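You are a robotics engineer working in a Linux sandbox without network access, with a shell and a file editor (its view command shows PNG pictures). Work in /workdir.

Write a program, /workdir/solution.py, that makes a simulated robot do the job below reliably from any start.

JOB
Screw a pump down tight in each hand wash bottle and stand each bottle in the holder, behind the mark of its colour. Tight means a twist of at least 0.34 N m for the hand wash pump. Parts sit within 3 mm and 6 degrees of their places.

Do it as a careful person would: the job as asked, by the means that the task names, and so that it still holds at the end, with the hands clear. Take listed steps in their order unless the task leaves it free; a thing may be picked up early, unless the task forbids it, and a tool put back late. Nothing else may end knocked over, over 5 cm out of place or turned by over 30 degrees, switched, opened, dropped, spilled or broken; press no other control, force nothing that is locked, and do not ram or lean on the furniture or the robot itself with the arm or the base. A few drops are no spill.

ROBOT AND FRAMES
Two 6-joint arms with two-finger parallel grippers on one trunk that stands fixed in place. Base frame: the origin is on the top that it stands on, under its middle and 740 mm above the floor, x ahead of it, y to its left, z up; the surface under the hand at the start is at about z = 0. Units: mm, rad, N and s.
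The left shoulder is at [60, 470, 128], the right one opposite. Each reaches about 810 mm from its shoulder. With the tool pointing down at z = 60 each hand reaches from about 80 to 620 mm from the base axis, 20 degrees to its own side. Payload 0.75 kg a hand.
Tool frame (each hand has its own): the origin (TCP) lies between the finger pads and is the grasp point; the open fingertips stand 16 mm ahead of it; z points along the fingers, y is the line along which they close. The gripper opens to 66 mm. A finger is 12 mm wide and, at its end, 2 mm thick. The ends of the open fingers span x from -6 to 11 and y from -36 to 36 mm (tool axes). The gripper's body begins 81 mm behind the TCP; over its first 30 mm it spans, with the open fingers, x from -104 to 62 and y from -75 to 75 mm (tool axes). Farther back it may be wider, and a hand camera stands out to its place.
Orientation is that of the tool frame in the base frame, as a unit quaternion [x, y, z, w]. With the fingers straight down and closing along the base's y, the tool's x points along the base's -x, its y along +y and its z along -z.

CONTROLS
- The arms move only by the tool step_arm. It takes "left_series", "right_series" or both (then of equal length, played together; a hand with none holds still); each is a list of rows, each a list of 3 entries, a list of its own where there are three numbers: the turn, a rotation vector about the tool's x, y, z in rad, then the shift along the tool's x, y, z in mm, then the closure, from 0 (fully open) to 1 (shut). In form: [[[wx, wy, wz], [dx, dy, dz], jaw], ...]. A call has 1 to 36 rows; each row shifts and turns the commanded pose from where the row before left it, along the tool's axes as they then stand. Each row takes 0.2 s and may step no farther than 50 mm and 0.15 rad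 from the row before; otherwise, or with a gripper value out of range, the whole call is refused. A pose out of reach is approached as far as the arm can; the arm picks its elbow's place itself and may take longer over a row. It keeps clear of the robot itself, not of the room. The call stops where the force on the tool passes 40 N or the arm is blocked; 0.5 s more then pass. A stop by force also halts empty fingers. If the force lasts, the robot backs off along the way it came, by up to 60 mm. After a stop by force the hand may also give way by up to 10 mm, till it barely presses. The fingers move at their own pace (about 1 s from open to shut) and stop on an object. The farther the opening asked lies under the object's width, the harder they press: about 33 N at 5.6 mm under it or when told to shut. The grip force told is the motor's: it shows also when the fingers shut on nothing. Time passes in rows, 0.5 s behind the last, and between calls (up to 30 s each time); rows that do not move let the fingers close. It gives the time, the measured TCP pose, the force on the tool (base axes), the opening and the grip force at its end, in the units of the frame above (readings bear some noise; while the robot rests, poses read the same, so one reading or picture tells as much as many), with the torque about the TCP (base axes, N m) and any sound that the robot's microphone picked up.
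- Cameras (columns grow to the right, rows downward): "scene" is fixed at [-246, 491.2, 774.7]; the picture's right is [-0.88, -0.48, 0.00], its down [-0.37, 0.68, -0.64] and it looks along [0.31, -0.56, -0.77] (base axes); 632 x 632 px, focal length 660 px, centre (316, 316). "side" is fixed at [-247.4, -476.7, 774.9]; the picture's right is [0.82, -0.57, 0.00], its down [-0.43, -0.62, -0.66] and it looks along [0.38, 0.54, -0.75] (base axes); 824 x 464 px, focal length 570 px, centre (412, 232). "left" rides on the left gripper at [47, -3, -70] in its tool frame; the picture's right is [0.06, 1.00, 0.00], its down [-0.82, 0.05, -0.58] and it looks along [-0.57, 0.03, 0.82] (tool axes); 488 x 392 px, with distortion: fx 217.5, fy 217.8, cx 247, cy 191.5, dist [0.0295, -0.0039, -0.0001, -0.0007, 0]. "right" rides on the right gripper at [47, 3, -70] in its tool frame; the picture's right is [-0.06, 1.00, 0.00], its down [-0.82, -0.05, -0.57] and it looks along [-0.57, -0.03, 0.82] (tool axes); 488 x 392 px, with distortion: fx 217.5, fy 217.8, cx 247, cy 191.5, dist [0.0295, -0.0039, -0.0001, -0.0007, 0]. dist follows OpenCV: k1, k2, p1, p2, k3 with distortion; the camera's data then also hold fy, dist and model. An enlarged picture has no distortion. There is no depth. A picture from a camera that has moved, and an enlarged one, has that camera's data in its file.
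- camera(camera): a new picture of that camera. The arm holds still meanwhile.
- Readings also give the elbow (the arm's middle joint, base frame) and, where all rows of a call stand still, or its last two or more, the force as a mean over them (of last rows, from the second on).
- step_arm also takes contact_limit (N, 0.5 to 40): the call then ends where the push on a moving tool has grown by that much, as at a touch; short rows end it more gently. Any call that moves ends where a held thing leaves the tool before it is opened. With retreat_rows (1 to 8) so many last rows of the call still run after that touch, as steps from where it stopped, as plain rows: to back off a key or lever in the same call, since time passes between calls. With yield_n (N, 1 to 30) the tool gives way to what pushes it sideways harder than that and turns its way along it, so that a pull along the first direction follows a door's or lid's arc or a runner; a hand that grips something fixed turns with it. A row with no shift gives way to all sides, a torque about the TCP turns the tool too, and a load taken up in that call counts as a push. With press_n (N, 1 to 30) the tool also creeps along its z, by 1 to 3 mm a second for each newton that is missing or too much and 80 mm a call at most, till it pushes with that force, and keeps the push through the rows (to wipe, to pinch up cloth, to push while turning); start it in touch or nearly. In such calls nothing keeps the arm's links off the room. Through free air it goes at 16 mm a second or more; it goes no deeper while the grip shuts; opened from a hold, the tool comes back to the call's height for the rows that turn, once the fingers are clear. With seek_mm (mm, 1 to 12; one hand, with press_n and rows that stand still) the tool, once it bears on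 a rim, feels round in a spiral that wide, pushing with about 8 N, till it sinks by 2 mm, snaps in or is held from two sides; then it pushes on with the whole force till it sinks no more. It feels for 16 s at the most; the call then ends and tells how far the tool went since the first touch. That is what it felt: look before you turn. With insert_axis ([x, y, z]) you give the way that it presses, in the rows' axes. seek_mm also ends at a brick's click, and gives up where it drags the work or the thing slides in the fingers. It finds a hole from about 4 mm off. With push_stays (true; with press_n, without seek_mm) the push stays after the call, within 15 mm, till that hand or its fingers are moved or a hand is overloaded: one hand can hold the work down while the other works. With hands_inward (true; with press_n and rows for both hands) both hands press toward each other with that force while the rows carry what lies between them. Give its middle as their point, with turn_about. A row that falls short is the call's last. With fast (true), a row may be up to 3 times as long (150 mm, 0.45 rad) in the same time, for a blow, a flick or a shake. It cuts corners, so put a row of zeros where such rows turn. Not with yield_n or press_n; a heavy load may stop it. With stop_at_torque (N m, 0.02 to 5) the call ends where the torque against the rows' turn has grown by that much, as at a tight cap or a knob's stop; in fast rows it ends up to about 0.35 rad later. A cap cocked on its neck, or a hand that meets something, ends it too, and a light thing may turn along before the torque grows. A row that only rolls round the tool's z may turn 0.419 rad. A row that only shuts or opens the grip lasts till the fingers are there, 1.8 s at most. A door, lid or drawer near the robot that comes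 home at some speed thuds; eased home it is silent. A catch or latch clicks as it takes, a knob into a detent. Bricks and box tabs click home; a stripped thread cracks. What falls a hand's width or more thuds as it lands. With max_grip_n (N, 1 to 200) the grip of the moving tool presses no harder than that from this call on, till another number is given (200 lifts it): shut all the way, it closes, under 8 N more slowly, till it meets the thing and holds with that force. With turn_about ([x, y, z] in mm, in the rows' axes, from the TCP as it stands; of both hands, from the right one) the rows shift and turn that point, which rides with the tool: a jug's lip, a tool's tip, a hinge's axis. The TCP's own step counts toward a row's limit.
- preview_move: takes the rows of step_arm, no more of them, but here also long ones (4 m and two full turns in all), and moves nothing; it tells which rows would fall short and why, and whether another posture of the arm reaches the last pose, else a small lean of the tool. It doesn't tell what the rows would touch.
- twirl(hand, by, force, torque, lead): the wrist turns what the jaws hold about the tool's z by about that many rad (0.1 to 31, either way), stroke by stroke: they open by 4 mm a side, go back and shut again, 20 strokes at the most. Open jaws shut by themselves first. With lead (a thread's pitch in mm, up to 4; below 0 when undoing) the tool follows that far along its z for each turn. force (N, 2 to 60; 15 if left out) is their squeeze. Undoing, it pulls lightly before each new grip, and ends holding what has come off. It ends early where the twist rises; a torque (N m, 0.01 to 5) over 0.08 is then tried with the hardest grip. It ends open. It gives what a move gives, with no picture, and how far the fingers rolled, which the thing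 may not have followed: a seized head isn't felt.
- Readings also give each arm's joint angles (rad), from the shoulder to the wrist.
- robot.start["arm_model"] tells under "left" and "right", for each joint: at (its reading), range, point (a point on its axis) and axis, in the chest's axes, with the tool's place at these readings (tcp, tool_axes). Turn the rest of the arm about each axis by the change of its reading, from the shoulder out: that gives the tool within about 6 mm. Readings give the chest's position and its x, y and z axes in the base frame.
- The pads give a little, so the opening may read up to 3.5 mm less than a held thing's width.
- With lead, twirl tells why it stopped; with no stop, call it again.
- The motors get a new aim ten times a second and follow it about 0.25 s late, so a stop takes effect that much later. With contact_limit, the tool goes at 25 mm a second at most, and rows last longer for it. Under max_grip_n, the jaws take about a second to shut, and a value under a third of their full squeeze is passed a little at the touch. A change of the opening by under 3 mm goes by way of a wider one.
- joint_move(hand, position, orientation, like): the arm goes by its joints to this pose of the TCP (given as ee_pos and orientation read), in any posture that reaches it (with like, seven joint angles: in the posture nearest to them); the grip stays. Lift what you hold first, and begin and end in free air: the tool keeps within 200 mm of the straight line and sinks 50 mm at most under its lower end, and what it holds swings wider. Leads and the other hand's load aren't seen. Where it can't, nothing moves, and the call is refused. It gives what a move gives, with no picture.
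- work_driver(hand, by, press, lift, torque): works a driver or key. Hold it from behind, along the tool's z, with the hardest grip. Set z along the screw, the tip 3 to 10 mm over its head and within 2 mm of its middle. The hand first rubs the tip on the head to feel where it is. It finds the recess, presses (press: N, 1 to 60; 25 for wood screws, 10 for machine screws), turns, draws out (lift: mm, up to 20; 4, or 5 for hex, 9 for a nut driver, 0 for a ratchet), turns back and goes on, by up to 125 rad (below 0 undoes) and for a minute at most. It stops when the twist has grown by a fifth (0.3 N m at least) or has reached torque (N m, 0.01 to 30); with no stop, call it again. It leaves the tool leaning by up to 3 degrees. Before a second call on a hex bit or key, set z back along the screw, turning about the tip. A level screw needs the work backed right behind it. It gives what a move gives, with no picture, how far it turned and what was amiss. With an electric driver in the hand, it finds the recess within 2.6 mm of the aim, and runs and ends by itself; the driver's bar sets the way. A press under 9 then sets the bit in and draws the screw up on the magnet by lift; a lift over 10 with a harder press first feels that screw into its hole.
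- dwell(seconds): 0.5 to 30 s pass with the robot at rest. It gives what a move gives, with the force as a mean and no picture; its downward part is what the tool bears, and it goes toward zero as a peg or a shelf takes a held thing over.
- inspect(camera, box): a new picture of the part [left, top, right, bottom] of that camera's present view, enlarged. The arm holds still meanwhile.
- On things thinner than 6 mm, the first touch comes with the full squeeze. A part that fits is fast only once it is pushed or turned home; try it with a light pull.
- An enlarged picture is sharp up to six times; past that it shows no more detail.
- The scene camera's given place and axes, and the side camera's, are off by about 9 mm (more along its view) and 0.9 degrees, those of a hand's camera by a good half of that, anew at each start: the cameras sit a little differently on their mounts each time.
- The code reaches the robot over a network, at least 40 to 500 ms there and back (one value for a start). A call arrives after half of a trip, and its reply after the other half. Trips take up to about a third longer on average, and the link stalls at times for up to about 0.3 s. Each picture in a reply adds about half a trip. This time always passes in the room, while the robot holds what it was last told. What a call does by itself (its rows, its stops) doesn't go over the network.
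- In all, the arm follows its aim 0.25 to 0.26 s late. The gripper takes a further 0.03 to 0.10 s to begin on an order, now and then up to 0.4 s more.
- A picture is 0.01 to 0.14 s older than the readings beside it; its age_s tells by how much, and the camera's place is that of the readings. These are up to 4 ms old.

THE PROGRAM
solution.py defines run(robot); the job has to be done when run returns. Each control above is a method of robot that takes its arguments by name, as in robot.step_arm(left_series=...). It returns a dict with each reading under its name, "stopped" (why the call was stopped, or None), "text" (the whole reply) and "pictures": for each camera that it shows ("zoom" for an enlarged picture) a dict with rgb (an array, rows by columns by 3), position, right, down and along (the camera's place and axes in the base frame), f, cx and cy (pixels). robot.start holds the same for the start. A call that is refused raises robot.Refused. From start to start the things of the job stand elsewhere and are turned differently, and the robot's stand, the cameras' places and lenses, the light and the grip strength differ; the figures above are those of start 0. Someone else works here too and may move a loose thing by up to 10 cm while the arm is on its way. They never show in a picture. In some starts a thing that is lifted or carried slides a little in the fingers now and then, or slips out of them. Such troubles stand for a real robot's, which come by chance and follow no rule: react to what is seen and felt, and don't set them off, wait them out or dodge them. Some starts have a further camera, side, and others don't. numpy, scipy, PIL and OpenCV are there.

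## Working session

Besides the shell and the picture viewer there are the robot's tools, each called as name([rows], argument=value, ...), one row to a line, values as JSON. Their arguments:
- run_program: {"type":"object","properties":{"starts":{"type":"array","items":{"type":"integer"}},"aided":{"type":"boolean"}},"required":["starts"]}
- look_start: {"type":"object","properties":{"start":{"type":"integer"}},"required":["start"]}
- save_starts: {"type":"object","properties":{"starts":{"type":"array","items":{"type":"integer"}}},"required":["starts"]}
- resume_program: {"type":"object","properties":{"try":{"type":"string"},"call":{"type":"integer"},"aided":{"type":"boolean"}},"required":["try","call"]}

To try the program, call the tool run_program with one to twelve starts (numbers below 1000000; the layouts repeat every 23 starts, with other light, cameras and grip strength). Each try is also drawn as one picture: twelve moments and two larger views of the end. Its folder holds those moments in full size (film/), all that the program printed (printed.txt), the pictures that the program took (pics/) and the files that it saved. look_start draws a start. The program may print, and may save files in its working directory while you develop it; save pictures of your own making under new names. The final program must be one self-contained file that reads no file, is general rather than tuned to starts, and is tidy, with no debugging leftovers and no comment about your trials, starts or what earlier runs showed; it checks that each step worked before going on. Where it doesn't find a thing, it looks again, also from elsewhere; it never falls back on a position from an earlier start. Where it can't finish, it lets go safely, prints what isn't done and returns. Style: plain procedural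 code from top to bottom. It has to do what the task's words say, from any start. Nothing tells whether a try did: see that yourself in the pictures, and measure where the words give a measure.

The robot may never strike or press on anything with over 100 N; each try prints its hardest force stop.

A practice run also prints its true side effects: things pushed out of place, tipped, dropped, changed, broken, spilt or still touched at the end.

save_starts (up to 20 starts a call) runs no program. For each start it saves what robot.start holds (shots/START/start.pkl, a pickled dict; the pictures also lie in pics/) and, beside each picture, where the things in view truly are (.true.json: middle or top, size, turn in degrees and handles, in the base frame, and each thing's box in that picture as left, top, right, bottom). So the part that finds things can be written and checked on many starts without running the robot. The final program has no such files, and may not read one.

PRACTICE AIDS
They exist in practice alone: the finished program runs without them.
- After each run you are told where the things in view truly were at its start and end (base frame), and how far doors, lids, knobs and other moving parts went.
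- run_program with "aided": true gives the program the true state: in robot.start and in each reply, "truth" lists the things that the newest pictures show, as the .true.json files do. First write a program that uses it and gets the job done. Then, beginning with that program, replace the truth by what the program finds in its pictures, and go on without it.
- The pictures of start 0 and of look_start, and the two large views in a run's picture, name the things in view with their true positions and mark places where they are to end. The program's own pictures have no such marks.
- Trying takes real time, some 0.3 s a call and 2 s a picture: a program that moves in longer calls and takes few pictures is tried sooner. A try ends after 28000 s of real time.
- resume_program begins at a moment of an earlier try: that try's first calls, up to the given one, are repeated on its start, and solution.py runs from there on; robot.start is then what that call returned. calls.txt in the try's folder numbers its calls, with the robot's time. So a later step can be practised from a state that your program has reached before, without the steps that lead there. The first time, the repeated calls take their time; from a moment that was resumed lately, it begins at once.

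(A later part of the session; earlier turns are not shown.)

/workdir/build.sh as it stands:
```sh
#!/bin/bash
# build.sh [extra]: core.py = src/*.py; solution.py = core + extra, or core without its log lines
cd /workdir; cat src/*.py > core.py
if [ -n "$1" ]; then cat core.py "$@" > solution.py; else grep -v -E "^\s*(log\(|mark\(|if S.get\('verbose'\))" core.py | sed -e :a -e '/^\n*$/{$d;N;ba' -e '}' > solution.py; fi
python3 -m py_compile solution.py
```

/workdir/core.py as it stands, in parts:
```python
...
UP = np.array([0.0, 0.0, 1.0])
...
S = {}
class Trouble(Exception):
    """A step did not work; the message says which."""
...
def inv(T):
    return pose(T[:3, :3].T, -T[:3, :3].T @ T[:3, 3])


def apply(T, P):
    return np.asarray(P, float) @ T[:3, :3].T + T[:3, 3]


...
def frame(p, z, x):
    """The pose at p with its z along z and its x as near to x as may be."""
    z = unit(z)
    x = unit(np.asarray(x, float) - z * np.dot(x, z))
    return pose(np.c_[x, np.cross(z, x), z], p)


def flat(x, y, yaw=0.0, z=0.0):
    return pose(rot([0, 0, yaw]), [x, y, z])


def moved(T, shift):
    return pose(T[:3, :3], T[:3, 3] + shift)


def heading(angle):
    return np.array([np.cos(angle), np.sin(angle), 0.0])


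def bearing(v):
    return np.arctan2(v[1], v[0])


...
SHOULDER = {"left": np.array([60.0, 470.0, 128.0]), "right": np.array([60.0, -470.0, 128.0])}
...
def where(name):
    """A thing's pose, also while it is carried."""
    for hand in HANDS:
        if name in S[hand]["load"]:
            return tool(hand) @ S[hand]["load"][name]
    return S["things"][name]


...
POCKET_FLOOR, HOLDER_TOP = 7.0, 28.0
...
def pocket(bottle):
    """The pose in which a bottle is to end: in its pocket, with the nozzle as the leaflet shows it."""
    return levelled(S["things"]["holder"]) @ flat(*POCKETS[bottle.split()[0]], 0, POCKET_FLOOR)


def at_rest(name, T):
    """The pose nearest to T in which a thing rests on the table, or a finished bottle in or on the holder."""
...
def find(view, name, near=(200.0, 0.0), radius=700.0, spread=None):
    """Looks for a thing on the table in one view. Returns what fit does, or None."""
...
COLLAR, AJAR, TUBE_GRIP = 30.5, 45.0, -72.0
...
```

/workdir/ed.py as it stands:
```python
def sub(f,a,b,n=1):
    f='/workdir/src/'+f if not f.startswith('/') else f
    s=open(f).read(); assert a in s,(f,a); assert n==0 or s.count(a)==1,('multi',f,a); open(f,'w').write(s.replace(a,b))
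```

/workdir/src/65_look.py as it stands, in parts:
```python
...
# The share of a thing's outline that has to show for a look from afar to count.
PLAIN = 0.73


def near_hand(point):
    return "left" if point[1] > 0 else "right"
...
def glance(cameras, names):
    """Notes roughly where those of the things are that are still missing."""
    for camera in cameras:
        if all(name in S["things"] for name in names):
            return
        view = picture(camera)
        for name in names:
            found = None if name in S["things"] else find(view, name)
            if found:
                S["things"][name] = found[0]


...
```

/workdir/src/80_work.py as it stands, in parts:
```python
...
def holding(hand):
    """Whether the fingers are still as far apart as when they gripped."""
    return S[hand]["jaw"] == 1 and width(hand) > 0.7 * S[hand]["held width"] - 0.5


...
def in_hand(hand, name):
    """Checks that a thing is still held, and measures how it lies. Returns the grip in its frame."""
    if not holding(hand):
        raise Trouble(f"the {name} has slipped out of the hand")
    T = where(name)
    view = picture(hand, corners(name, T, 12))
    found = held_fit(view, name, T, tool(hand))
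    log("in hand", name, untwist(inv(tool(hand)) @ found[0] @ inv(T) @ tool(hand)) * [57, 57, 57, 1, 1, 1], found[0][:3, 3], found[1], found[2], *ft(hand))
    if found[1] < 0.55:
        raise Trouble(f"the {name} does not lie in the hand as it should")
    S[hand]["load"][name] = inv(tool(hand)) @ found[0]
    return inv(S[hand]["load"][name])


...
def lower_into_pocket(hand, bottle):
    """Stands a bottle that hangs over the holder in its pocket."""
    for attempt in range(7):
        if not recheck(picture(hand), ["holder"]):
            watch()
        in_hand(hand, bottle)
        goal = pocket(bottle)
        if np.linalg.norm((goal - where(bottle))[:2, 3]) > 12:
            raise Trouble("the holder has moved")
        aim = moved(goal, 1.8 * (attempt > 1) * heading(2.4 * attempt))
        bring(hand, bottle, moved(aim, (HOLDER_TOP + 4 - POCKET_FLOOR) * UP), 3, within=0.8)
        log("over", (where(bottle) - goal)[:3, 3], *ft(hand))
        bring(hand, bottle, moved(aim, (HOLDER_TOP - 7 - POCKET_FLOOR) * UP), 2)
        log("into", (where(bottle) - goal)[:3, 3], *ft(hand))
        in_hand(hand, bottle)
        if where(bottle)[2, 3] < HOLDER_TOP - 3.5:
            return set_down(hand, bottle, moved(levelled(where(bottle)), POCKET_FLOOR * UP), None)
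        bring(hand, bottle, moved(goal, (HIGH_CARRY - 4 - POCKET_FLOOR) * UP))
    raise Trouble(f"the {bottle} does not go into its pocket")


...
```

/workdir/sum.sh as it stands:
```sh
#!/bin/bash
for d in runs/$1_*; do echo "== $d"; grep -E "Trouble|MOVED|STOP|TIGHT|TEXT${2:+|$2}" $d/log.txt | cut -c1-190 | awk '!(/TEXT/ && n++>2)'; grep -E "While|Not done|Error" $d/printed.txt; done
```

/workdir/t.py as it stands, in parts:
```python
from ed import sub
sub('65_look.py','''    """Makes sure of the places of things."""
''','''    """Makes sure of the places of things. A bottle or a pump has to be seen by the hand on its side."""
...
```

```bash
cd /workdir; python3 - <<'E'
from ed import sub
sub('65_look.py','''PLAIN = 0.73
''','''PLAIN = 0.73
# A camera's error along its view changes the size of the large leaflet; a first look allows for that.
FIRST_SPREAD = {"leaflet": [0.04, 0.04, 0.1, 25, 25, 20]}
''')
sub('65_look.py','''            found = None if name in S["things"] else find(view, name)
            if found:
                S["things"][name] = found[0]
''','''            found = None if name in S["things"] else find(view, name, spread=FIRST_SPREAD.get(name))
            if found:
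                S["things"][name] = at_rest(name, found[0])
''')
sub('80_work.py','''    """Stands a bottle that hangs over the holder in its pocket."""
    for attempt in range(7):
''','''    """Stands a bottle that hangs over the holder in its pocket. Where it meets the rim, it aims a little aside.

    The soft arm drifts away from its shoulder as it goes down, so the aims lie mostly toward the shoulder.
    """
    for attempt, aside in enumerate([(1.2, 0), (2.8, 0), (1.2, 2), (1.2, -2), (-0.8, 0), (4.4, 0), (2, 0), (0, 0)]):
''')
sub('80_work.py','''        aim = moved(goal, 1.8 * (attempt > 1) * heading(2.4 * attempt))
''','''        aim = moved(goal, apply(flat(0, 0, bearing(SHOULDER[hand] - goal[:3, 3])), [*aside, 0]))
''')
sub('80_work.py','''(HOLDER_TOP - 7 - POCKET_FLOOR) * UP), 2)''','''(HOLDER_TOP - 12 - POCKET_FLOOR) * UP), 2)''')
sub('80_work.py','''        if where(bottle)[2, 3] < HOLDER_TOP - 3.5:
''','''        if where(bottle)[2, 3] < HOLDER_TOP - (6.5 if attempt < 6 else 3.5):
''')
E
grep -n "def jaws_for" -A14 src/70_plan.py; grep -n "def carry_grips" -A40 src/70_plan.py | head -80; grep -E -B12 -A6 "STOP.*(force|Force)" runs/043_start46011/log.txt | grep -v refind | cut -c1-220
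```

```text
33:def jaws_for(name, grip):
34-    """The opening on the way to a grip, given in the thing's frame, and the thickness that is gripped."""
35-    if kind(name) == "pump" and grip[2, 3] < TUBE_GRIP / 2:
36-        return 20.0, 4.0
37-    return AJAR, 24.5 if kind(name) == "bottle" and name not in S["collar"] else COLLAR
38-
39-
40-def standing_grip(bottle, T, turn, tilt=0.0):
41-    """A pose on the collar of the pump in a bottle at T, with the nozzle between the fingers."""
42-    return backed(top_grip(T[:3, 3] + S["collar"][bottle] * UP, bearing(T[:3, 0]) + turn, tilt), 7)
43-
44-
45-def grip_leeway(hand, grips, skip, opening=AJAR, other=None, backs=(0, 35, 70), lifts=()):
46-    """The least leeway along the straight way in to each of some grips, and at some heights over it."""
47-    poses = [P for T in grips for P in [moved(T, lift * UP) for lift in lifts] + [backed(T, back) for back in backs]]
 193.6 #79 sight right first pump ([  90.1  -315.3    15.86] [ 0.27 -0.57  0.09] 0.97 116)
 196.0 #81 sight right first pump ([  89.99 -315.86   15.67] [-0.11 -0.56 -0.19] 0.94 118)
 203.0 #86 at grip [-0.   -0.01 -0.   -1.41 -0.08 -0.12]
 205.1 #88 gripped [-0.   -0.   -0.   -0.91 -0.17 -0.45] F [ 1.27  2.06 -0.07] M [-0.01  0.04  0.03] w 3.20 33.10
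 207.3 #90 in hand first pump [ 1.38  3.83 -3.46  2.51 -1.29 -9.73] [  96.07 -316.07   39.71] 0.82 48 F [-0.1  0.9 -2.1] M [ 0.08 -0.03  0.03] w 3.20 33.10
 216.9 #94 in hand first pump [-0.11 -0.94 -0.1  -0.55 -0.33  2.66] [ 232.83 -299.63   31.33] 0.82 45 F [-0.5  0.5  0.6] M [ 0.01 -0.06 -0.03] w 3.20 33.10
 221.7 #96 down [-0.42 -1.29  3.21] F [-2.2 -2.7 19.7] M [-0.05  0.   -0.08] w 3.20 32.80
 221.7 #97    STOP stopped in row 1 (right hand): the force on the tool passed its limit at 50 N (the readings are from after the stop); the commanded pose is now the measured one
 221.7 #97    TEXT ['stopped in row 1 (right hand): the force on the tool passed its limit at 50 N (the readings are from after the stop); the commanded pose is now the measured one']
 227.5 #101 sight right first pump ([ 231.28 -300.8    16.27] [-3.3   0.49  0.47] 0.48 158)
 227.5 #102 STATION blue bottle first pump right [  40. -210.    0.] -2.08
 233.4 #104 SHIFT blue bottle right [  40. -210.    0.] 18.00 True [  0.    -3.14  -0.     0.     0.   114.99]
```

```bash
cd /workdir; cat src/70_plan.py
```

```text
# ---------------------------------------------------------------- choosing grips and places

# How the steadying hand leans and how high it grips; how high the TCP is on a bottle's neck.
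SIDE_LEAN, SIDE_HEIGHT, NECK_GRIP = 0.235, 52.0, 115.0
# How high a collar's middle is as the tube clears the neck, as it meets the rim and as it rests on the thread.
ABOVE_NECK, ON_RIM, ON_NECK = 230.0, 119.7, 112.5
# A collar's thickness, the fingers' opening round it or a neck, and where a pump is taken by its tube.
COLLAR, AJAR, TUBE_GRIP = 30.5, 45.0, -72.0
CIRCLE = np.arange(-12, 12) * np.pi / 12
PLACES = np.array([[x, y, 0.0] for x in range(-20, 330, 15) for y in range(-360, 361, 15)])


def backed(T, distance):
    return moved(T, -distance * T[:3, 2])


def side_grip(place, azimuth):
    ahead = np.cos(SIDE_LEAN) * heading(azimuth) - np.sin(SIDE_LEAN) * UP
    return frame(place + SIDE_HEIGHT * UP, ahead, -UP)


def top_grip(point, azimuth, tilt=0.0):
    """A pose that points down, with its x toward the azimuth, and leans that way by tilt."""
    return frame(point, -UP, heading(azimuth)) @ pose(rot([0, -tilt, 0]), 0)


def lying_grip(T, tilt, turn=0.0, cant=0.0, along=0.0):
    """A pose on a pump that lies at T, that far along from its collar. cant leans it across the pump."""
    grip = top_grip(T[:3, 3] + along * T[:3, 2], bearing(T[:3, 2]) + turn, tilt) @ pose(rot([cant, 0, 0]), 0)
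    return backed(grip, 6 + 12 * abs(cant))


def jaws_for(name, grip):
    """The opening on the way to a grip, given in the thing's frame, and the thickness that is gripped."""
    if kind(name) == "pump" and grip[2, 3] < TUBE_GRIP / 2:
        return 20.0, 4.0
    return AJAR, 24.5 if kind(name) == "bottle" and name not in S["collar"] else COLLAR


def standing_grip(bottle, T, turn, tilt=0.0):
    """A pose on the collar of the pump in a bottle at T, with the nozzle between the fingers."""
    return backed(top_grip(T[:3, 3] + S["collar"][bottle] * UP, bearing(T[:3, 0]) + turn, tilt), 7)


def grip_leeway(hand, grips, skip, opening=AJAR, other=None, backs=(0, 35, 70), lifts=()):
    """The least leeway along the straight way in to each of some grips, and at some heights over it."""
    poses = [P for T in grips for P in [moved(T, lift * UP) for lift in lifts] + [backed(T, back) for back in backs]]
    room = leeway(hand, poses, skip, opening, other).reshape(len(grips), -1).min(1)
    jumps = np.abs(np.diff(ik(hand, np.array(poses)).reshape(len(grips), -1, 6), axis=1)).max((1, 2))
    return np.where(jumps < 0.7, room, np.minimum(room, -1.0))


def fitting_grip(hand, pump, skip=(), other=None):
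    """The best grip for taking a lying pump to a bottle, in the pump's frame, and its leeway."""
    T = S["things"][pump]
    grips = [lying_grip(T, tilt) for tilt in (0.58, 0.5, 0.42)]
    room = grip_leeway(hand, grips, (pump, "table", *skip), other=other, backs=(0, 35, 70, 105))
    best = (np.minimum(room, 18) - 2 * np.arange(len(grips))).argmax()
    return inv(T) @ grips[best], room[best]


def insertion_leeway(hand, place, grip, skip, other=None):
    """The leeway for lowering a pump into a bottle and drawing the hand back, for each yaw in CIRCLE."""
    down, up = ([flat(*place[:2], yaw, z) @ grip for yaw in CIRCLE] for z in (ON_NECK, ABOVE_NECK))
    swing = np.abs(ik(hand, np.array(down)) - ik(hand, np.array(up))).max(1)
    room = np.minimum(grip_leeway(hand, down, skip, other=other, backs=(0, 45)), leeway(hand, up, skip, AJAR, other))
    return np.where(swing < 0.9, room, -1.0)


def screwing_room(hand, place, skip):
    """The least clearance of a hand that rolls all round on a collar at place."""
    Q = ik(hand, top_grip(place + ON_NECK * UP, 0.0)).repeat(len(CIRCLE), 0)
    Q[:, 5] = CIRCLE
    return clearance(hand, Q, skip, AJAR).min()


def spot_gaps(name, poses):
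    """How far a thing would be from the table's edge and all else, at each of some poses."""
    balls, poses = placed(np.eye(4), name), np.array(poses)
    P = balls[:, :3] @ poses[:, :3, :3].transpose(0, 2, 1) + poses[:, None, :3, 3]
    others = np.vstack([placed(T, other) for other, T in S["things"].items() if kind(other) in BALLS and other != name])
    near = (cdist(P.reshape(-1, 3), others[:, :3]) - others[:, 3]).min(1).reshape(P.shape[:2])
    return (np.minimum(np.minimum(near, P[..., 0] - TABLE[0, 0]), room_gap(P)) - balls[:, 3]).min(1)


@contextmanager
def supposing(poses):
    """For a while, takes things to be at other poses, or away where the pose is None."""
    real = S["things"]
    S["things"] = {name: T for name, T in {**real, **poses}.items() if T is not None}
    try:
        yield
    finally:
        S["things"] = real


def workable(bottle, pump, top, place, azimuth, margin=12):
    """Whether one hand can steady a bottle at a place while the other, top, fetches the pump and screws it in."""
    side, hold, skip = OTHER[top], side_grip(place, azimuth), (bottle, "table", "arm")
    if grip_leeway(side, [hold], skip, OPEN)[0] < 9 or screwing_room(top, place, skip) < 12:
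        return False
    if not pump:
        return True
    T, other = S["things"][pump], ik(side, hold)
    with supposing({bottle: flat(*place[:2])}):
        grip, free = fitting_grip(top, pump, other=other)
    lifted = np.vstack([placed(moved(T, -back * (T @ grip)[:3, 2]), pump) for back in (0, 40, 80)])
    centres, radii = arm_balls(side, other)
    free = min(free, ball_gap(lifted, np.c_[centres[0], radii]) - 5)
    return free > margin and insertion_leeway(top, place, grip, (bottle, pump), other).max() > margin


def stations(bottle, pump, top):
    """Yields (place, azimuth of the steadying hand) for work on a bottle, best first. pump may be None."""
    side, skip = OTHER[top], (bottle, "table", "arm")
    places = np.r_[[S["things"][bottle][:3, 3] * [1, 1, 0]], PLACES]
    gaps = spot_gaps(bottle, [flat(*place[:2]) for place in places])
    apart = cdist(places, places)
    way = dijkstra(apart * (apart < 35) * (gaps > 11), indices=0).clip(0, 1000)
    reach = np.linalg.norm((places - SHOULDER[top])[:, :2], axis=1)
    near = (gaps > 14) & (reach < 500) & (way < (400 if pump else 2000))
    tries = [(k, bearing(places[k] - SHOULDER[side]) + turn) for k in np.flatnonzero(near)
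             for turn in np.arange(-1.2, 1.21, 0.12)]
    room = leeway(side, [side_grip(places[k], azimuth) for k, azimuth in tries], skip) if tries else []
    merit = [min(free, gaps[k], 22) - 0.02 * way[k] + (8 if pump else 100) * (k == 0) + 0.08 * min(places[k, 0], 40)
             + S["random"].uniform(0, 4 * S["setbacks"]) for free, (k, _) in zip(room, tries)]
    for i in [i for i in np.argsort(merit)[::-1] if room[i] > 9][:300]:
        place, azimuth = places[tries[i][0]], tries[i][1]
        if workable(bottle, pump, top, place, azimuth):
            yield place, azimuth


def pump_spots(pump, hand):
    """Poses to which a lying pump may be shifted for the hand to take it well, best first."""
    T = at_rest(pump, S["things"][pump])
    centred = moved(T, -T[:3, 3] * [1, 1, 0])
    spots = [(flat(x, y, turn) @ centred, turn) for x, y, _ in PLACES[::3] for turn in CIRCLE[::2]
             if np.hypot(x - T[0, 3], y - T[1, 3]) < 330 and near_hand([x, y]) == hand]
    gaps = spot_gaps(pump, [spot for spot, _ in spots])
    spots = [(*spots[k], gaps[k]) for k in np.flatnonzero(gaps > 15)]
    room = grip_leeway(hand, [lying_grip(spot, 0.58) for spot, _, _ in spots], (pump, "table", "arm"))
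    merit = [min(gap, 50) + min(free, 40) + 0.05 * spot[0, 3] - 0.1 * np.linalg.norm((spot - T)[:3, 3])
             - 4 * abs(turn) + S["random"].uniform(0, 10) for (spot, turn, gap), free in zip(spots, room)]
    return [spots[i][0] for i in np.argsort(merit)[::-1] if room[i] > 18]


def clearing_spots(bottle, pump, top):
    """Poses to which a pump may be shifted so that there is a good station for the bottle."""
    with supposing({pump: None}):
        free = list(islice(stations(bottle, None, top), 120))
    spots, good = pump_spots(pump, top)[:600], []

    def suits(spot, place, azimuth):
        with supposing({pump: spot}):
            return spot_gaps(bottle, [flat(*place[:2])])[0] > 25 and workable(bottle, pump, top, place, azimuth, 15)

    for place, azimuth in free[::len(free) // 12 + 1]:
        good += islice((spot for spot in spots if suits(spot, place, azimuth)), 30)
        if len(good) > 8:
            break
    return good or list(S["random"].permutation(spots)[:60])


def carrying_grips(name):
    """The poses in which a hand may take a thing from above, each with a penalty."""
    T = S["things"][name]
    if kind(name) == "pump":
        return [(lying_grip(T, tilt, turn, cant, along), 10 * abs(tilt) + turn + 16 * abs(cant) - 0.06 * along)
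                for turn, along in ((0, 0), (np.pi, 0), (np.pi, TUBE_GRIP)) for cant in (-0.25, 0, 0.25)
                for tilt in np.arange(-0.6, 0.61, 0.2)]
    if name in S["collar"]:
        return [(standing_grip(name, T, turn, tilt), 25 * abs(tilt)) for turn in (0, np.pi)
                for tilt in np.arange(-0.45, 0.46, 0.15)]
    return [(top_grip(T[:3, 3] + NECK_GRIP * UP, azimuth, tilt), 40 * abs(tilt))
            for azimuth in CIRCLE for tilt in (-0.2, 0, 0.2)]


def level_route(hand, grip, start, goal, height):
    """Legs of a way that takes a held thing, level and that high, from above one pose to above another."""
    held = moved(start, -start[:3, 3] * [1, 1, 0]) @ grip

    def joints(X):
        return ik(hand, np.array([flat(300 * x, 300 * y, turn, height) @ held for x, y, turn in X]))

    ends = np.array([[*start[:2, 3] / 300, 0], [*goal[:2, 3] / 300, bearing((goal @ inv(start))[:3, 0])]])
    if np.nanmax(np.abs(np.diff(joints(np.linspace(*ends, 40))[:, 5])), initial=0) > np.pi:
        ends[1, 2] -= 2 * np.pi * np.sign(ends[1, 2])
    return route(hand, ends, 9, ("table", "arm"), joints)


def plan_carry(name, goals, height):
    """A hand, its grip in the thing's frame and one of the goals that it can carry it to; or None."""
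    T, skip = at_rest(name, S["things"][name]), (name, "table", "arm")
    grips, choices = carrying_grips(name), []
    for hand in HANDS if goals else ():
        for grip, penalty in grips:
            free = grip_leeway(hand, [grip], skip, jaws_for(name, inv(T) @ grip)[0], lifts=[height])[0]
            first = ik(hand, grip)[0]
            if free < 0 or abs(first[5]) > ROLL:
                continue
            ends = np.array(goals) @ inv(T) @ grip
            for k, (room, last) in enumerate(zip(grip_leeway(hand, ends, skip, lifts=[height]), ik(hand, ends))):
                if room > 6 and abs(last[5]) < ROLL:
                    merit = min(free, 25) + min(room, 25) - penalty - 2 * np.abs(last - first).sum()
                    merit += S["random"].uniform(0, 4 * S["setbacks"]) - 10 * k / len(goals)
                    choices.append((merit, hand, inv(T) @ grip, goals[k]))
    for _, hand, grip, goal in sorted(choices, key=lambda choice: -choice[0])[:8]:
        S[hand]["load"] = {name: inv(grip)}
        try:
            level_route(hand, grip, T, goal, height)
            return hand, grip, goal
        except Trouble:
            continue
        finally:
            S[hand]["load"] = {}
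    return None


def plan_stopover(bottle, goals, height):
    """A plan that takes a bottle to a free spot from which it can be carried on to a goal; or None."""
    here, end = S["things"][bottle], goals[0]
    spots = [flat(x, y, bearing(end[:3, 0])) for x, y, _ in PLACES[::2] if np.hypot(*(here[:2, 3] - [x, y])) > 25]
    spots = [spot for spot, gap in zip(spots, spot_gaps(bottle, spots)) if gap > 15]
    spots.sort(key=lambda T: abs(T[1, 3]) + 0.3 * np.linalg.norm((T - end)[:2, 3]) + S["random"].uniform(0, 120))
    for spot in spots[:12]:
        with supposing({bottle: spot}):
            onward = plan_carry(bottle, goals, height)
        plan = onward and plan_carry(bottle, [spot], height)
        if plan:
            return plan
    return None
```

```bash
cd /workdir; python3 - <<'E'
from ed import sub
sub('80_work.py','''    """Checks that a thing is still held, and measures how it lies. Returns the grip in its frame."""
    if not holding(hand):
        raise Trouble(f"the {name} has slipped out of the hand")
    T = where(name)
''','''    """Checks that a thing is still held, and measures how it lies. Returns the grip in its frame.

    A pump that is held by its thin tube shows too little of itself to be measured.
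    """
    if not holding(hand):
        raise Trouble(f"the {name} has slipped out of the hand")
    if S[hand]["held width"] < COLLAR / 3:
        return inv(S[hand]["load"][name])
    T = where(name)
''')
E
grep -l -E "gripped.* w [0-9]\.[0-9]+ " runs/04[0-3]*/log.txt; grep -h -E " down .* w [0-9]\.[0-9]+ " runs/0[34]*/log.txt | cut -c1-140; ./build.sh x_dev.py
```

```text
runs/040_start23004/log.txt
runs/040_start23006/log.txt
runs/040_start23018/log.txt
runs/040_start4618/log.txt
runs/041_start23004/log.txt
runs/041_start23011/log.txt
runs/042_start46004/log.txt
runs/042_start46006/log.txt
runs/043_start46011/log.txt
runs/043_start46018/log.txt
 265.2 #90 down [ 0.47  0.02 -0.07] F [ 0.8 -0.7  1.6] M [-0.01 -0.01  0.07] w 3.10 32.60
 468.7 #239 down [-0.07 -0.63 -1.11] F [0.9 0.  1.4] M [-0.01  0.03  0.  ] w 3.50 33.30
 405.0 #224 down [-0.81  0.53  0.05] F [-3.7  2.1  2.7] M [0.   0.1  0.04] w 3.10 32.90
 432.5 #250 down [ 0.   -0.04 -0.67] F [-2.  -0.5  6.7] M [-0.02  0.16  0.  ] w 3.80 20.70
 207.5 #86 down [ 0.7  -0.49 -0.68] F [1.  0.1 1.6] M [-0.01 -0.03 -0.01] w 3.20 33.30
 434.6 #247 down [1.26 0.26 0.16] F [2.4 0.7 4.8] M [-0.16  0.25  0.05] w 3.20 29.10
 499.6 #236 down [ 1.34 -1.25  1.3 ] F [-2.8  1.   3. ] M [-0.07  0.1  -0.03] w 3.30 28.90
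 404.9 #241 down [ 0.11 -0.52  0.64] F [ 0.5 -0.8  3.9] M [0.05 0.15 0.03] w 3.60 21.30
 236.3 #99 down [-1.46  1.61 -0.15] F [ 0.2 -0.1  3.1] M [ 0.06  0.15 -0.04] w 3.30 33.60
 442.9 #222 down [ 0.02  1.76 -1.16] F [0.5 0.2 4.3] M [0.05 0.18 0.  ] w 3.20 33.10
 203.7 #100 down [ 0.16 -0.51 -0.49] F [ 1.6 -0.1  3.7] M [0.03 0.17 0.  ] w 3.50 22.70
 221.7 #96 down [-0.42 -1.29  3.21] F [-2.2 -2.7 19.7] M [-0.05  0.   -0.08] w 3.20 32.80
 460.5 #244 down [ 1.95 -0.89  0.26] F [ 2.9 -0.2  5.3] M [-0.05  0.18  0.07] w 3.40 32.90
```

run_program(starts=[69004,69006,69011,69018,69009,69017,69019,69003,69012,46020,46021,46022])

```text
start 69004: the program ran to its end; ended at 813 s after 451 calls; force stops 0; side effects: none; picture: runs/044_start69004/film.png
truly, at the start (base frame, mm): bottle holder middle [145.0, 80.0, 14.0], turned -80.0 degrees; hand wash bottle middle [143.0, -130.0, 56.0], turned 62.0 degrees; hand wash bottle middle [178.0, 231.0, 56.0], turned -79.0 degrees; hand wash pump middle [28.0, 319.0, 11.0], turned -116.0 degrees; hand wash pump middle [219.0, -245.0, 11.0], turned -78.0 degrees; hand wash leaflet middle [455.0, 113.0, 133.0], turned -82.0 degrees
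truly, at the end (base frame, mm): bottle holder middle [145.0, 80.0, 14.0], turned -80.0 degrees; hand wash bottle middle [143.0, 128.0, 64.0], turned 60.0 degrees; hand wash bottle middle [159.0, 32.0, 64.0], turned 32.0 degrees; hand wash pump middle [161.0, 18.0, 80.0], turned -81.0 degrees; hand wash pump middle [145.0, 114.0, 80.0], turned -81.0 degrees; hand wash leaflet middle [455.0, 113.0, 133.0], turned -82.0 degrees
Both pumps are tight and both bottles stand in the holder.

start 69006: the program ran to its end; ended at 860 s after 469 calls; force stops 0; side effects: none; picture: runs/044_start69006/film.png
truly, at the start (base frame, mm): bottle holder middle [163.0, -66.0, 14.0], turned -101.0 degrees; hand wash bottle middle [20.0, -141.0, 56.0], turned -68.0 degrees; hand wash bottle middle [188.0, 123.0, 56.0], turned -122.0 degrees; hand wash pump middle [46.0, 133.0, 11.0], turned -140.0 degrees; hand wash pump middle [129.0, -347.0, 11.0], turned -106.0 degrees; hand wash leaflet middle [422.0, 36.0, 133.0], turned -82.0 degrees
truly, at the end (base frame, mm): bottle holder middle [163.0, -66.0, 14.0], turned -101.0 degrees; hand wash bottle middle [176.0, -21.0, 64.0], turned -103.0 degrees; hand wash bottle middle [159.0, -112.0, 64.0], turned -107.0 degrees; hand wash pump middle [156.0, -125.0, 80.0], turned -101.0 degrees; hand wash pump middle [173.0, -34.0, 80.0], turned -101.0 degrees
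Both pumps are tight and both bottles stand in the holder.

start 69011: the program ran to its end; ended at 1082 s after 580 calls; force stops 0; side effects: none; picture: runs/044_start69011/film.png
truly, at the start (base frame, mm): bottle holder middle [205.0, -86.0, 14.0], turned 105.0 degrees; hand wash bottle middle [51.0, -137.0, 56.0], turned -60.0 degrees; hand wash bottle middle [150.0, 107.0, 56.0], turned -88.0 degrees; hand wash pump middle [206.0, 265.0, 11.0], turned -107.0 degrees; hand wash pump middle [123.0, -323.0, 11.0], turned -79.0 degrees; hand wash leaflet middle [439.0, -17.0, 133.0], turned -93.0 degrees
truly, at the end (base frame, mm): bottle holder middle [205.0, -86.0, 14.0], turned 105.0 degrees; hand wash bottle middle [212.0, -135.0, 64.0], turned -125.0 degrees; hand wash bottle middle [188.0, -42.0, 64.0], turned 143.0 degrees; hand wash pump middle [184.0, -29.0, 80.0], turned 105.0 degrees; hand wash pump middle [209.0, -121.0, 80.0], turned 104.0 degrees
Trouble: the second pump has slipped out of the hand
Trouble: the left arm was stopped while it held the purple bottle
Both pumps are tight and both bottles stand in the holder.

start 69018: the program ran to its end; ended at 992 s after 467 calls; force stops 0; side effects: none; picture: runs/044_start69018/film.png
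truly, at the start (base frame, mm): bottle holder middle [157.0, 11.0, 14.0], turned -89.0 degrees; hand wash bottle middle [100.0, -147.0, 56.0], turned -121.0 degrees; hand wash bottle middle [189.0, 186.0, 56.0], turned -78.0 degrees; hand wash pump middle [135.0, 322.0, 11.0], turned -137.0 degrees; hand wash pump middle [229.0, -203.0, 11.0], turned -67.0 degrees; hand wash leaflet middle [467.0, -28.0, 133.0], turned -90.0 degrees
truly, at the end (base frame, mm): bottle holder middle [157.0, 11.0, 14.0], turned -89.0 degrees; hand wash bottle middle [162.0, 58.0, 64.0], turned 140.0 degrees; hand wash bottle middle [164.0, -37.0, 64.0], turned 35.0 degrees; hand wash pump middle [165.0, -50.0, 80.0], turned -89.0 degrees; hand wash pump middle [162.0, 44.0, 80.0], turned -89.0 degrees
Both pumps are tight and both bottles stand in the holder.

start 69009: the program ran to its end; ended at 1006 s after 550 calls; force stops 0; side effects: none; picture: runs/044_start69009/film.png
truly, at the start (base frame, mm): bottle holder middle [148.0, -38.0, 14.0], turned -65.0 degrees; hand wash bottle middle [-4.0, -211.0, 56.0], turned -95.0 degrees; hand wash bottle middle [67.0, 181.0, 56.0], turned 9.0 degrees; hand wash pump middle [196.0, 269.0, 11.0], turned -132.0 degrees; hand wash pump middle [240.0, -240.0, 11.0], turned -93.0 degrees; hand wash leaflet middle [399.0, 64.0, 133.0], turned -95.0 degrees
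truly, at the end (base frame, mm): bottle holder middle [148.0, -38.0, 14.0], turned -65.0 degrees; hand wash bottle middle [134.0, 5.0, 64.0], turned -98.0 degrees; hand wash bottle middle [174.0, -76.0, 64.0], turned 71.0 degrees; hand wash pump middle [179.0, -89.0, 80.0], turned -66.0 degrees; hand wash pump middle [139.0, -7.0, 80.0], turned -66.0 degrees; hand wash leaflet middle [399.0, 64.0, 133.0], turned -95.0 degrees
Both pumps are tight and both bottles stand in the holder.

start 69017: the program ran to its end; ended at 859 s after 470 calls; force stops 0; side effects: none; picture: runs/044_start69017/film.png
truly, at the start (base frame, mm): bottle holder middle [213.0, 28.0, 14.0], turned -81.0 degrees; hand wash bottle middle [34.0, -206.0, 56.0], turned 93.0 degrees; hand wash bottle middle [92.0, 151.0, 56.0], turned -130.0 degrees; hand wash pump middle [227.0, 336.0, 11.0], turned -100.0 degrees; hand wash pump middle [306.0, -244.0, 11.0], turned -87.0 degrees; hand wash leaflet middle [473.0, 41.0, 133.0], turned -94.0 degrees
truly, at the end (base frame, mm): bottle holder middle [213.0, 28.0, 14.0], turned -81.0 degrees; hand wash bottle middle [212.0, 76.0, 64.0], turned 89.0 degrees; hand wash bottle middle [224.0, -17.0, 64.0], turned -84.0 degrees; hand wash pump middle [226.0, -30.0, 80.0], turned -82.0 degrees; hand wash pump middle [214.0, 63.0, 80.0], turned -81.0 degrees
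Both pumps are tight and both bottles stand in the holder.

start 69019: the program ran to its end; ended at 946 s after 476 calls; force stops 0; side effects: none; picture: runs/044_start69019/film.png
truly, at the start (base frame, mm): bottle holder middle [194.0, 17.0, 14.0], turned -97.0 degrees; hand wash bottle middle [145.0, -133.0, 56.0], turned -102.0 degrees; hand wash bottle middle [227.0, 174.0, 56.0], turned 27.0 degrees; hand wash pump middle [66.0, 302.0, 11.0], turned -88.0 degrees; hand wash pump middle [99.0, -295.0, 11.0], turned -59.0 degrees; hand wash leaflet middle [412.0, 41.0, 133.0], turned -92.0 degrees
truly, at the end (base frame, mm): bottle holder middle [194.0, 17.0, 14.0], turned -97.0 degrees; hand wash bottle middle [207.0, 64.0, 64.0], turned 168.0 degrees; hand wash bottle middle [194.0, -31.0, 64.0], turned 139.0 degrees; hand wash pump middle [193.0, -44.0, 80.0], turned -97.0 degrees; hand wash pump middle [206.0, 50.0, 80.0], turned -97.0 degrees
Both pumps are tight and both bottles stand in the holder.

start 69003: the program ran to its end; ended at 966 s after 497 calls; force stops 0; side effects: none; picture: runs/044_start69003/film.png
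truly, at the start (base frame, mm): bottle holder middle [206.0, 40.0, 14.0], turned -84.0 degrees; hand wash bottle middle [193.0, -127.0, 56.0], turned -25.0 degrees; hand wash bottle middle [-3.0, 130.0, 56.0], turned -90.0 degrees; hand wash pump middle [204.0, 215.0, 11.0], turned -80.0 degrees; hand wash pump middle [175.0, -272.0, 11.0], turned -62.0 degrees; hand wash leaflet middle [421.0, -9.0, 133.0], turned -88.0 degrees
truly, at the end (base frame, mm): bottle holder middle [206.0, 40.0, 14.0], turned -84.0 degrees; hand wash bottle middle [205.0, 87.0, 64.0], turned -153.0 degrees; hand wash bottle middle [216.0, -5.0, 64.0], turned -44.0 degrees; hand wash pump middle [217.0, -18.0, 80.0], turned -84.0 degrees; hand wash pump middle [206.0, 73.0, 80.0], turned -85.0 degrees
Both pumps are tight and both bottles stand in the holder.

start 69012: the program ran to its end; ended at 732 s after 423 calls; force stops 0; side effects: none; picture: runs/044_start69012/film.png
truly, at the start (base frame, mm): bottle holder middle [224.0, 81.0, 14.0], turned -107.0 degrees; hand wash bottle middle [71.0, -144.0, 56.0], turned 68.0 degrees; hand wash bottle middle [17.0, 196.0, 56.0], turned -54.0 degrees; hand wash pump middle [203.0, 307.0, 11.0], turned -113.0 degrees; hand wash pump middle [109.0, -269.0, 11.0], turned -79.0 degrees; hand wash leaflet middle [450.0, 130.0, 133.0], turned -93.0 degrees
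truly, at the end (base frame, mm): bottle holder middle [224.0, 82.0, 14.0], turned -107.0 degrees; hand wash bottle middle [244.0, 127.0, 64.0], turned 26.0 degrees; hand wash bottle middle [215.0, 37.0, 64.0], turned -49.0 degrees; hand wash pump middle [211.0, 24.0, 80.0], turned -107.0 degrees; hand wash pump middle [240.0, 114.0, 80.0], turned -106.0 degrees; hand wash leaflet middle [450.0, 130.0, 133.0], turned -93.0 degrees
Both pumps are tight and both bottles stand in the holder.

start 46020: the program ran to its end; ended at 886 s after 484 calls; force stops 0; side effects: none; picture: runs/044_start46020/film.png
truly, at the start (base frame, mm): bottle holder middle [217.0, 68.0, 14.0], turned -68.0 degrees; hand wash bottle middle [88.0, -99.0, 56.0], turned -125.0 degrees; hand wash bottle middle [5.0, 150.0, 56.0], turned -74.0 degrees; hand wash pump middle [183.0, 340.0, 11.0], turned -125.0 degrees; hand wash pump middle [269.0, -245.0, 11.0], turned -99.0 degrees; hand wash leaflet middle [446.0, 87.0, 133.0], turned -84.0 degrees
truly, at the end (base frame, mm): bottle holder middle [217.0, 68.0, 14.0], turned -68.0 degrees; hand wash bottle middle [203.0, 113.0, 64.0], turned -128.0 degrees; hand wash bottle middle [239.0, 25.0, 64.0], turned -13.0 degrees; hand wash pump middle [244.0, 13.0, 80.0], turned -67.0 degrees; hand wash pump middle [208.0, 100.0, 80.0], turned -68.0 degrees
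Both pumps are tight and both bottles stand in the holder.

start 46021: the program ran to its end; ended at 978 s after 521 calls; force stops 0; side effects: none; picture: runs/044_start46021/film.png
truly, at the start (base frame, mm): bottle holder middle [210.0, 17.0, 14.0], turned -83.0 degrees; hand wash bottle middle [0.0, -160.0, 56.0], turned -166.0 degrees; hand wash bottle middle [18.0, 130.0, 56.0], turned -125.0 degrees; hand wash pump middle [170.0, 252.0, 11.0], turned -83.0 degrees; hand wash pump middle [216.0, -162.0, 11.0], turned -98.0 degrees; hand wash leaflet middle [421.0, -45.0, 133.0], turned -90.0 degrees
truly, at the end (base frame, mm): bottle holder middle [210.0, 17.0, 14.0], turned -83.0 degrees; hand wash bottle middle [208.0, 66.0, 64.0], turned 175.0 degrees; hand wash bottle middle [224.0, -30.0, 64.0], turned -83.0 degrees; hand wash pump middle [226.0, -43.0, 80.0], turned -83.0 degrees; hand wash pump middle [210.0, 52.0, 80.0], turned -83.0 degrees
Both pumps are tight and both bottles stand in the holder.

start 46022: the program ran to its end; ended at 831 s after 433 calls; force stops 0; side effects: none; picture: runs/044_start46022/film.png
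truly, at the start (base frame, mm): bottle holder middle [186.0, 62.0, 14.0], turned -103.0 degrees; hand wash bottle middle [118.0, -137.0, 56.0], turned -173.0 degrees; hand wash bottle middle [23.0, 217.0, 56.0], turned 85.0 degrees; hand wash pump middle [176.0, 313.0, 11.0], turned -131.0 degrees; hand wash pump middle [175.0, -237.0, 11.0], turned -88.0 degrees; hand wash leaflet middle [406.0, 5.0, 133.0], turned -88.0 degrees
truly, at the end (base frame, mm): bottle holder middle [186.0, 62.0, 14.0], turned -103.0 degrees; hand wash bottle middle [202.0, 109.0, 64.0], turned 90.0 degrees; hand wash bottle middle [181.0, 15.0, 64.0], turned 109.0 degrees; hand wash pump middle [178.0, 2.0, 80.0], turned -103.0 degrees; hand wash pump middle [199.0, 96.0, 80.0], turned -103.0 degrees
Both pumps are tight and both bottles stand in the holder.
```

```bash
cd /workdir; ./sum.sh 044; grep -h -E " (into|down) .* w (29|30)" runs/044*/log.txt | cut -c1-130
```

```text
== runs/044_start46020
 427.9 #212 TIGHT blue bottle 0.57 0.40 107.59
 744.0 #394 TIGHT purple bottle 0.54 0.40 106.76
== runs/044_start46021
 498.9 #251 TIGHT blue bottle 0.53 0.41 107.50
 832.9 #433 TIGHT purple bottle 0.53 0.40 106.48
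== runs/044_start46022
 427.5 #206 TIGHT blue bottle 0.66 0.42 108.17
 687.4 #354 TIGHT purple bottle 0.51 0.40 108.26
== runs/044_start69003
 484.4 #235 TIGHT blue bottle 0.51 0.40 108.00
 818.2 #416 TIGHT purple bottle 0.59 0.40 106.61
== runs/044_start69004
 359.3 #179 TIGHT blue bottle 0.54 0.43 108.19
 682.7 #370 TIGHT purple bottle 0.56 0.40 107.57
== runs/044_start69006
 473.4 #243 TIGHT blue bottle 0.59 0.42 108.76
 725.3 #386 TIGHT purple bottle 0.52 0.40 107.90
== runs/044_start69009
 464.4 #244 TIGHT blue bottle 0.55 0.42 106.93
 864.5 #460 TIGHT purple bottle 0.56 0.41 107.02
== runs/044_start69011
 213.0 #79 Trouble: the second pump has slipped out of the hand @ work>fit_pump>shift>carry>in_hand
 318.3 #144    STOP stopped in row 7 (left hand): the held thing left the tool; the commanded pose is now the measured one
 318.3 #144    TEXT ['stopped in row 7 (left hand): the held thing left the tool; the commanded pose is now the measured one']
 320.8 #144 Trouble: the left arm was stopped while it held the purple bottle @ work>fit_pump>shift>carry>bring
 639.2 #324 TIGHT blue bottle 0.51 0.41 107.73
 927.6 #487 TIGHT purple bottle 0.52 0.42 107.16
== runs/044_start69012
 355.3 #188 TIGHT blue bottle 0.52 0.40 107.53
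 610.6 #343 TIGHT purple bottle 0.56 0.40 107.02
== runs/044_start69017
 404.2 #203 TIGHT blue bottle 0.53 0.41 108.16
 720.4 #385 TIGHT purple bottle 0.53 0.41 107.17
== runs/044_start69018
 475.8 #210 TIGHT blue bottle 0.53 0.42 107.79
 817.0 #381 TIGHT purple bottle 0.51 0.40 107.61
== runs/044_start69019
 463.7 #217 TIGHT blue bottle 0.53 0.42 107.72
 777.0 #388 TIGHT purple bottle 0.50 0.40 107.38
 808.3 #433 into [-0.14 -0.87  9.58] F [ 3.4  8.7 -1. ] M [ 0.03 -0.02 -0.02] w 30.20 32.80
 812.7 #436 down [-0.79 -1.13  0.85] F [ 0.6  0.  -0.7] M [-0.1   0.05  0.  ] w 30.20 32.70
 868.4 #472 into [-0.4  -1.44 13.38] F [ 0.2 -1.8 -0.7] M [ 0.    0.02 -0.04] w 29.90 33.00
 873.4 #475 down [-1.51 -0.35  1.91] F [-1.3 -0.1 10. ] M [ 0.39 -0.02  0.09] w 29.90 33.70
 247.1 #103 down [ 0.03  0.4  -0.04] F [ 0.3 -1.4  9.3] M [-0.1   0.11  0.02] w 30.30 32.80
 558.4 #278 down [-1.67  2.52 -0.53] F [-1.5  4.5 10.3] M [-0.22 -0.11  0.03] w 29.70 33.10
 897.5 #470 into [-0.63  0.02 12.3 ] F [ 1.9  3.6 -0.9] M [-0.06 -0.01  0.  ] w 29.90 32.80
 902.8 #473 down [-0.2  -0.35  1.38] F [ 0.1 -1.2  3.2] M [-0.25 -0.03 -0.06] w 29.90 33.40
 958.8 #508 into [ 0.64 -0.   11.11] F [ 0.9 -2.6  0.1] M [0.05 0.01 0.  ] w 30.00 33.10
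 964.2 #511 down [ 1.05 -1.99  2.  ] F [-0.9  0.9  2.7] M [-0.12 -0.11 -0.05] w 30.00 33.70
 485.0 #237 down [-0.3   0.38  0.53] F [-0.8 -1.  11.1] M [0.1  0.11 0.  ] w 30.30 33.60
 749.2 #386 into [-0.38 -0.51 11.56] F [ 2.3  7.3 -0.2] M [-0.04  0.02  0.06] w 29.90 33.10
 754.7 #389 down [ 0.12 -0.08  1.96] F [-0.1 -0.9 -0.5] M [-0.09 -0.03  0.02] w 29.90 33.10
 810.9 #421 into [-0.63 -0.69  9.88] F [ 0.6 -0.8 -0.2] M [ 0.09  0.   -0.03] w 29.80 33.30
 815.6 #424 down [ 0.94 -1.42  0.8 ] F [ 1.1 -1.4  7.4] M [ 0.23  0.12 -0.05] w 29.80 32.90
 222.8 #89 down [-0.3   0.45 -0.26] F [-2.4  0.  12.3] M [-0.12  0.09  0.01] w 30.60 33.20
 542.8 #263 down [-0.78  1.12 -0.31] F [-0.6  0.3  8.9] M [0.12 0.01 0.04] w 30.50 33.00
 888.7 #453 into [-0.59 -2.07  8.75] F [ 1.5  1.5 -0.1] M [-0.01 -0.05  0.01] w 29.50 32.90
 894.0 #456 down [0.22 0.63 0.67] F [1.5 2.5 7.4] M [-0.28 -0.09 -0.03] w 29.50 32.80
 948.1 #485 into [ 1.05  1.66 10.36] F [ 0.8 -3.3 -0.4] M [-0.01  0.03  0.04] w 29.80 33.20
 953.0 #488 down [-0.7  -0.68  1.91] F [-0.3 -0.2  5.8] M [ 0.03  0.01 -0.02] w 29.80 33.20
 736.3 #400 into [0.6  1.98 7.71] F [ 0.9 -0.9  0.2] M [ 0.1   0.07 -0.02] w 29.90 33.20
 740.5 #403 down [-1.96 -0.49  0.36] F [-2.6  2.6  9.1] M [0.28 0.13 0.04] w 29.90 33.20
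 790.7 #436 into [0.15 0.33 9.52] F [ 0.7 -0.7  0.1] M [ 0.07 -0.01 -0.01] w 29.60 32.80
 795.2 #439 down [-1.5  -0.93  1.09] F [-2.5  0.5  7. ] M [0.05 0.05 0.08] w 29.60 32.80
 779.6 #418 into [-1.28 -0.14 12.92] F [ 0.5  1.3 -0.4] M [-0.02  0.02 -0.06] w 29.70 32.70
 784.6 #421 down [ 0.23 -0.49  1.49] F [ 0.8  0.3 -0.4] M [-0.04 -0.01 -0.08] w 29.70 32.80
 835.4 #453 into [0.55 1.73 9.48] F [ 2.  -2.8  0.3] M [ 0.06 -0.04  0.01] w 29.80 32.60
 840.1 #456 down [0.31 0.18 0.79] F [-0.3  3.6  0.8] M [-0.08 -0.09  0.02] w 29.80 33.40
 224.0 #97 down [ 0.25  1.31 -0.24] F [0.  0.6 7.5] M [-0.12  0.06 -0.03] w 30.00 32.80
 521.7 #271 down [-1.76  1.27 -0.73] F [-1.6  0.6  6.6] M [ 0.02  0.07 -0.06] w 30.10 32.30
 928.8 #499 into [ 0.43 -0.77 10.99] F [-0.4  1.3 -1. ] M [-0.03  0.    0.06] w 30.00 33.10
 933.8 #502 down [ 0.11 -0.97  1.47] F [-0.1  4.1  8.4] M [-0.23 -0.16  0.04] w 30.00 32.90
 990.2 #538 into [-0.24  1.42  9.21] F [ 0.8 -6.5 -1.7] M [0.07 0.02 0.06] w 30.10 32.80
 995.0 #541 down [ 0.06 -0.04  1.49] F [ 2.1 -6.   3. ] M [ 0.33  0.07 -0.09] w 30.10 32.90
 282.3 #120 down [-0.96  0.01 -0.76] F [0.9 0.6 6.8] M [0.03 0.02 0.  ] w 30.30 21.80
 385.1 #183 down [-2.07  0.23  0.26] F [-2.8 -0.3  7.7] M [-0.07  0.05  0.05] w 30.70 21.80
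 989.7 #524 into [ 0.91 -1.7   7.5 ] F [ 0.   0.  -0.4] M [-0.08  0.05  0.05] w 30.10 22.00
 994.1 #527 down [-0.01  0.62  1.08] F [-0.4  2.4 10.1] M [-0.2   0.36 -0.08] w 30.10 22.10
1054.6 #562 into [0.41 1.37 9.73] F [-0.1 -1.4 -1.6] M [ 0.07 -0.03  0.01] w 30.00 21.90
1059.9 #565 down [ 1.14 -0.61  3.08] F [ 0.1 -1.7  0.3] M [ 0.09 -0.01 -0.01] w 30.00 21.70
 407.6 #218 down [-0.25 -0.94  1.1 ] F [-0.3 -0.4  1.2] M [0.03 0.04 0.  ] w 30.30 27.20
 668.2 #378 into [0.36 1.59 9.07] F [-0.2 -0.5  0.1] M [-0.03  0.07  0.02] w 30.00 26.80
 672.5 #381 down [-0.36  0.02  1.1 ] F [-1.1  0.4  6.5] M [ 0.07 -0.02  0.01] w 30.00 26.90
 713.6 #409 into [-0.24  1.16  9.63] F [-1.2 -0.6 -0.1] M [ 0.04 -0.01  0.01] w 29.70 27.00
 717.9 #412 down [-0.2   0.69  1.74] F [ 0.  -0.9  9.4] M [0.14 0.01 0.02] w 29.70 27.30
 460.0 #233 down [-2.19  1.44  0.01] F [-1.1  1.9  7.9] M [ 0.03  0.02 -0.07] w 30.40 33.10
 779.9 #419 into [-0.34 -0.07 10.34] F [ 0.3  2.8 -2.8] M [ 0.03 -0.06 -0.03] w 29.90 33.00
 785.5 #422 down [0.41 0.14 1.1 ] F [ 0.  -0.7  1.4] M [-0.17  0.11  0.  ] w 29.90 33.10
 842.0 #458 into [-0.61  0.14 10.19] F [ 0.4 -3.4 -0.9] M [ 0.04 -0.02  0.  ] w 29.80 32.70
 846.8 #461 down [-0.54 -0.52  1.35] F [-0.8  3.9  0.8] M [-0.29 -0.1   0.04] w 29.80 32.80
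 890.2 #416 into [-0.48 -1.27  8.92] F [ 1.6  9.4 -1.2] M [-0.02  0.    0.07] w 30.00 32.10
 895.6 #419 down [-1.31 -0.66  0.67] F [0.5 3.  0.5] M [-0.11 -0.06  0.  ] w 30.00 32.20
 963.1 #451 into [-0.17 -0.64 11.85] F [ 1.  -1.4 -1. ] M [0.07 0.01 0.05] w 29.90 32.30
 969.0 #454 down [ 0.28 -2.05  2.41] F [ 0.2 -1.1  0. ] M [0.07 0.04 0.  ] w 29.90 32.40
 221.8 #87 down [0.72 1.11 0.16] F [-0.1  0.3  8.2] M [-0.22  0.09 -0.08] w 30.40 26.50
 519.2 #245 down [ 1.05  0.01 -0.14] F [-0.9 -0.8  1.6] M [0.06 0.02 0.06] w 30.50 26.50
 851.2 #424 into [ 0.62 -0.65 10.45] F [ 0.4  2.1 -0.9] M [-0.04  0.04 -0.05] w 30.10 26.10
 856.8 #427 down [1.3  0.53 1.17] F [0.6 1.7 3.8] M [-0.17  0.15 -0.02] w 30.10 26.40
 916.4 #460 into [ 0.47 -0.56 12.98] F [ 1.6 -1.7 -0.7] M [ 0.05  0.07 -0.03] w 29.80 26.30
 921.8 #463 down [-1.02  0.02  1.82] F [0.1 0.4 3.1] M [ 0.07 -0.09  0.03] w 29.80 26.60
```

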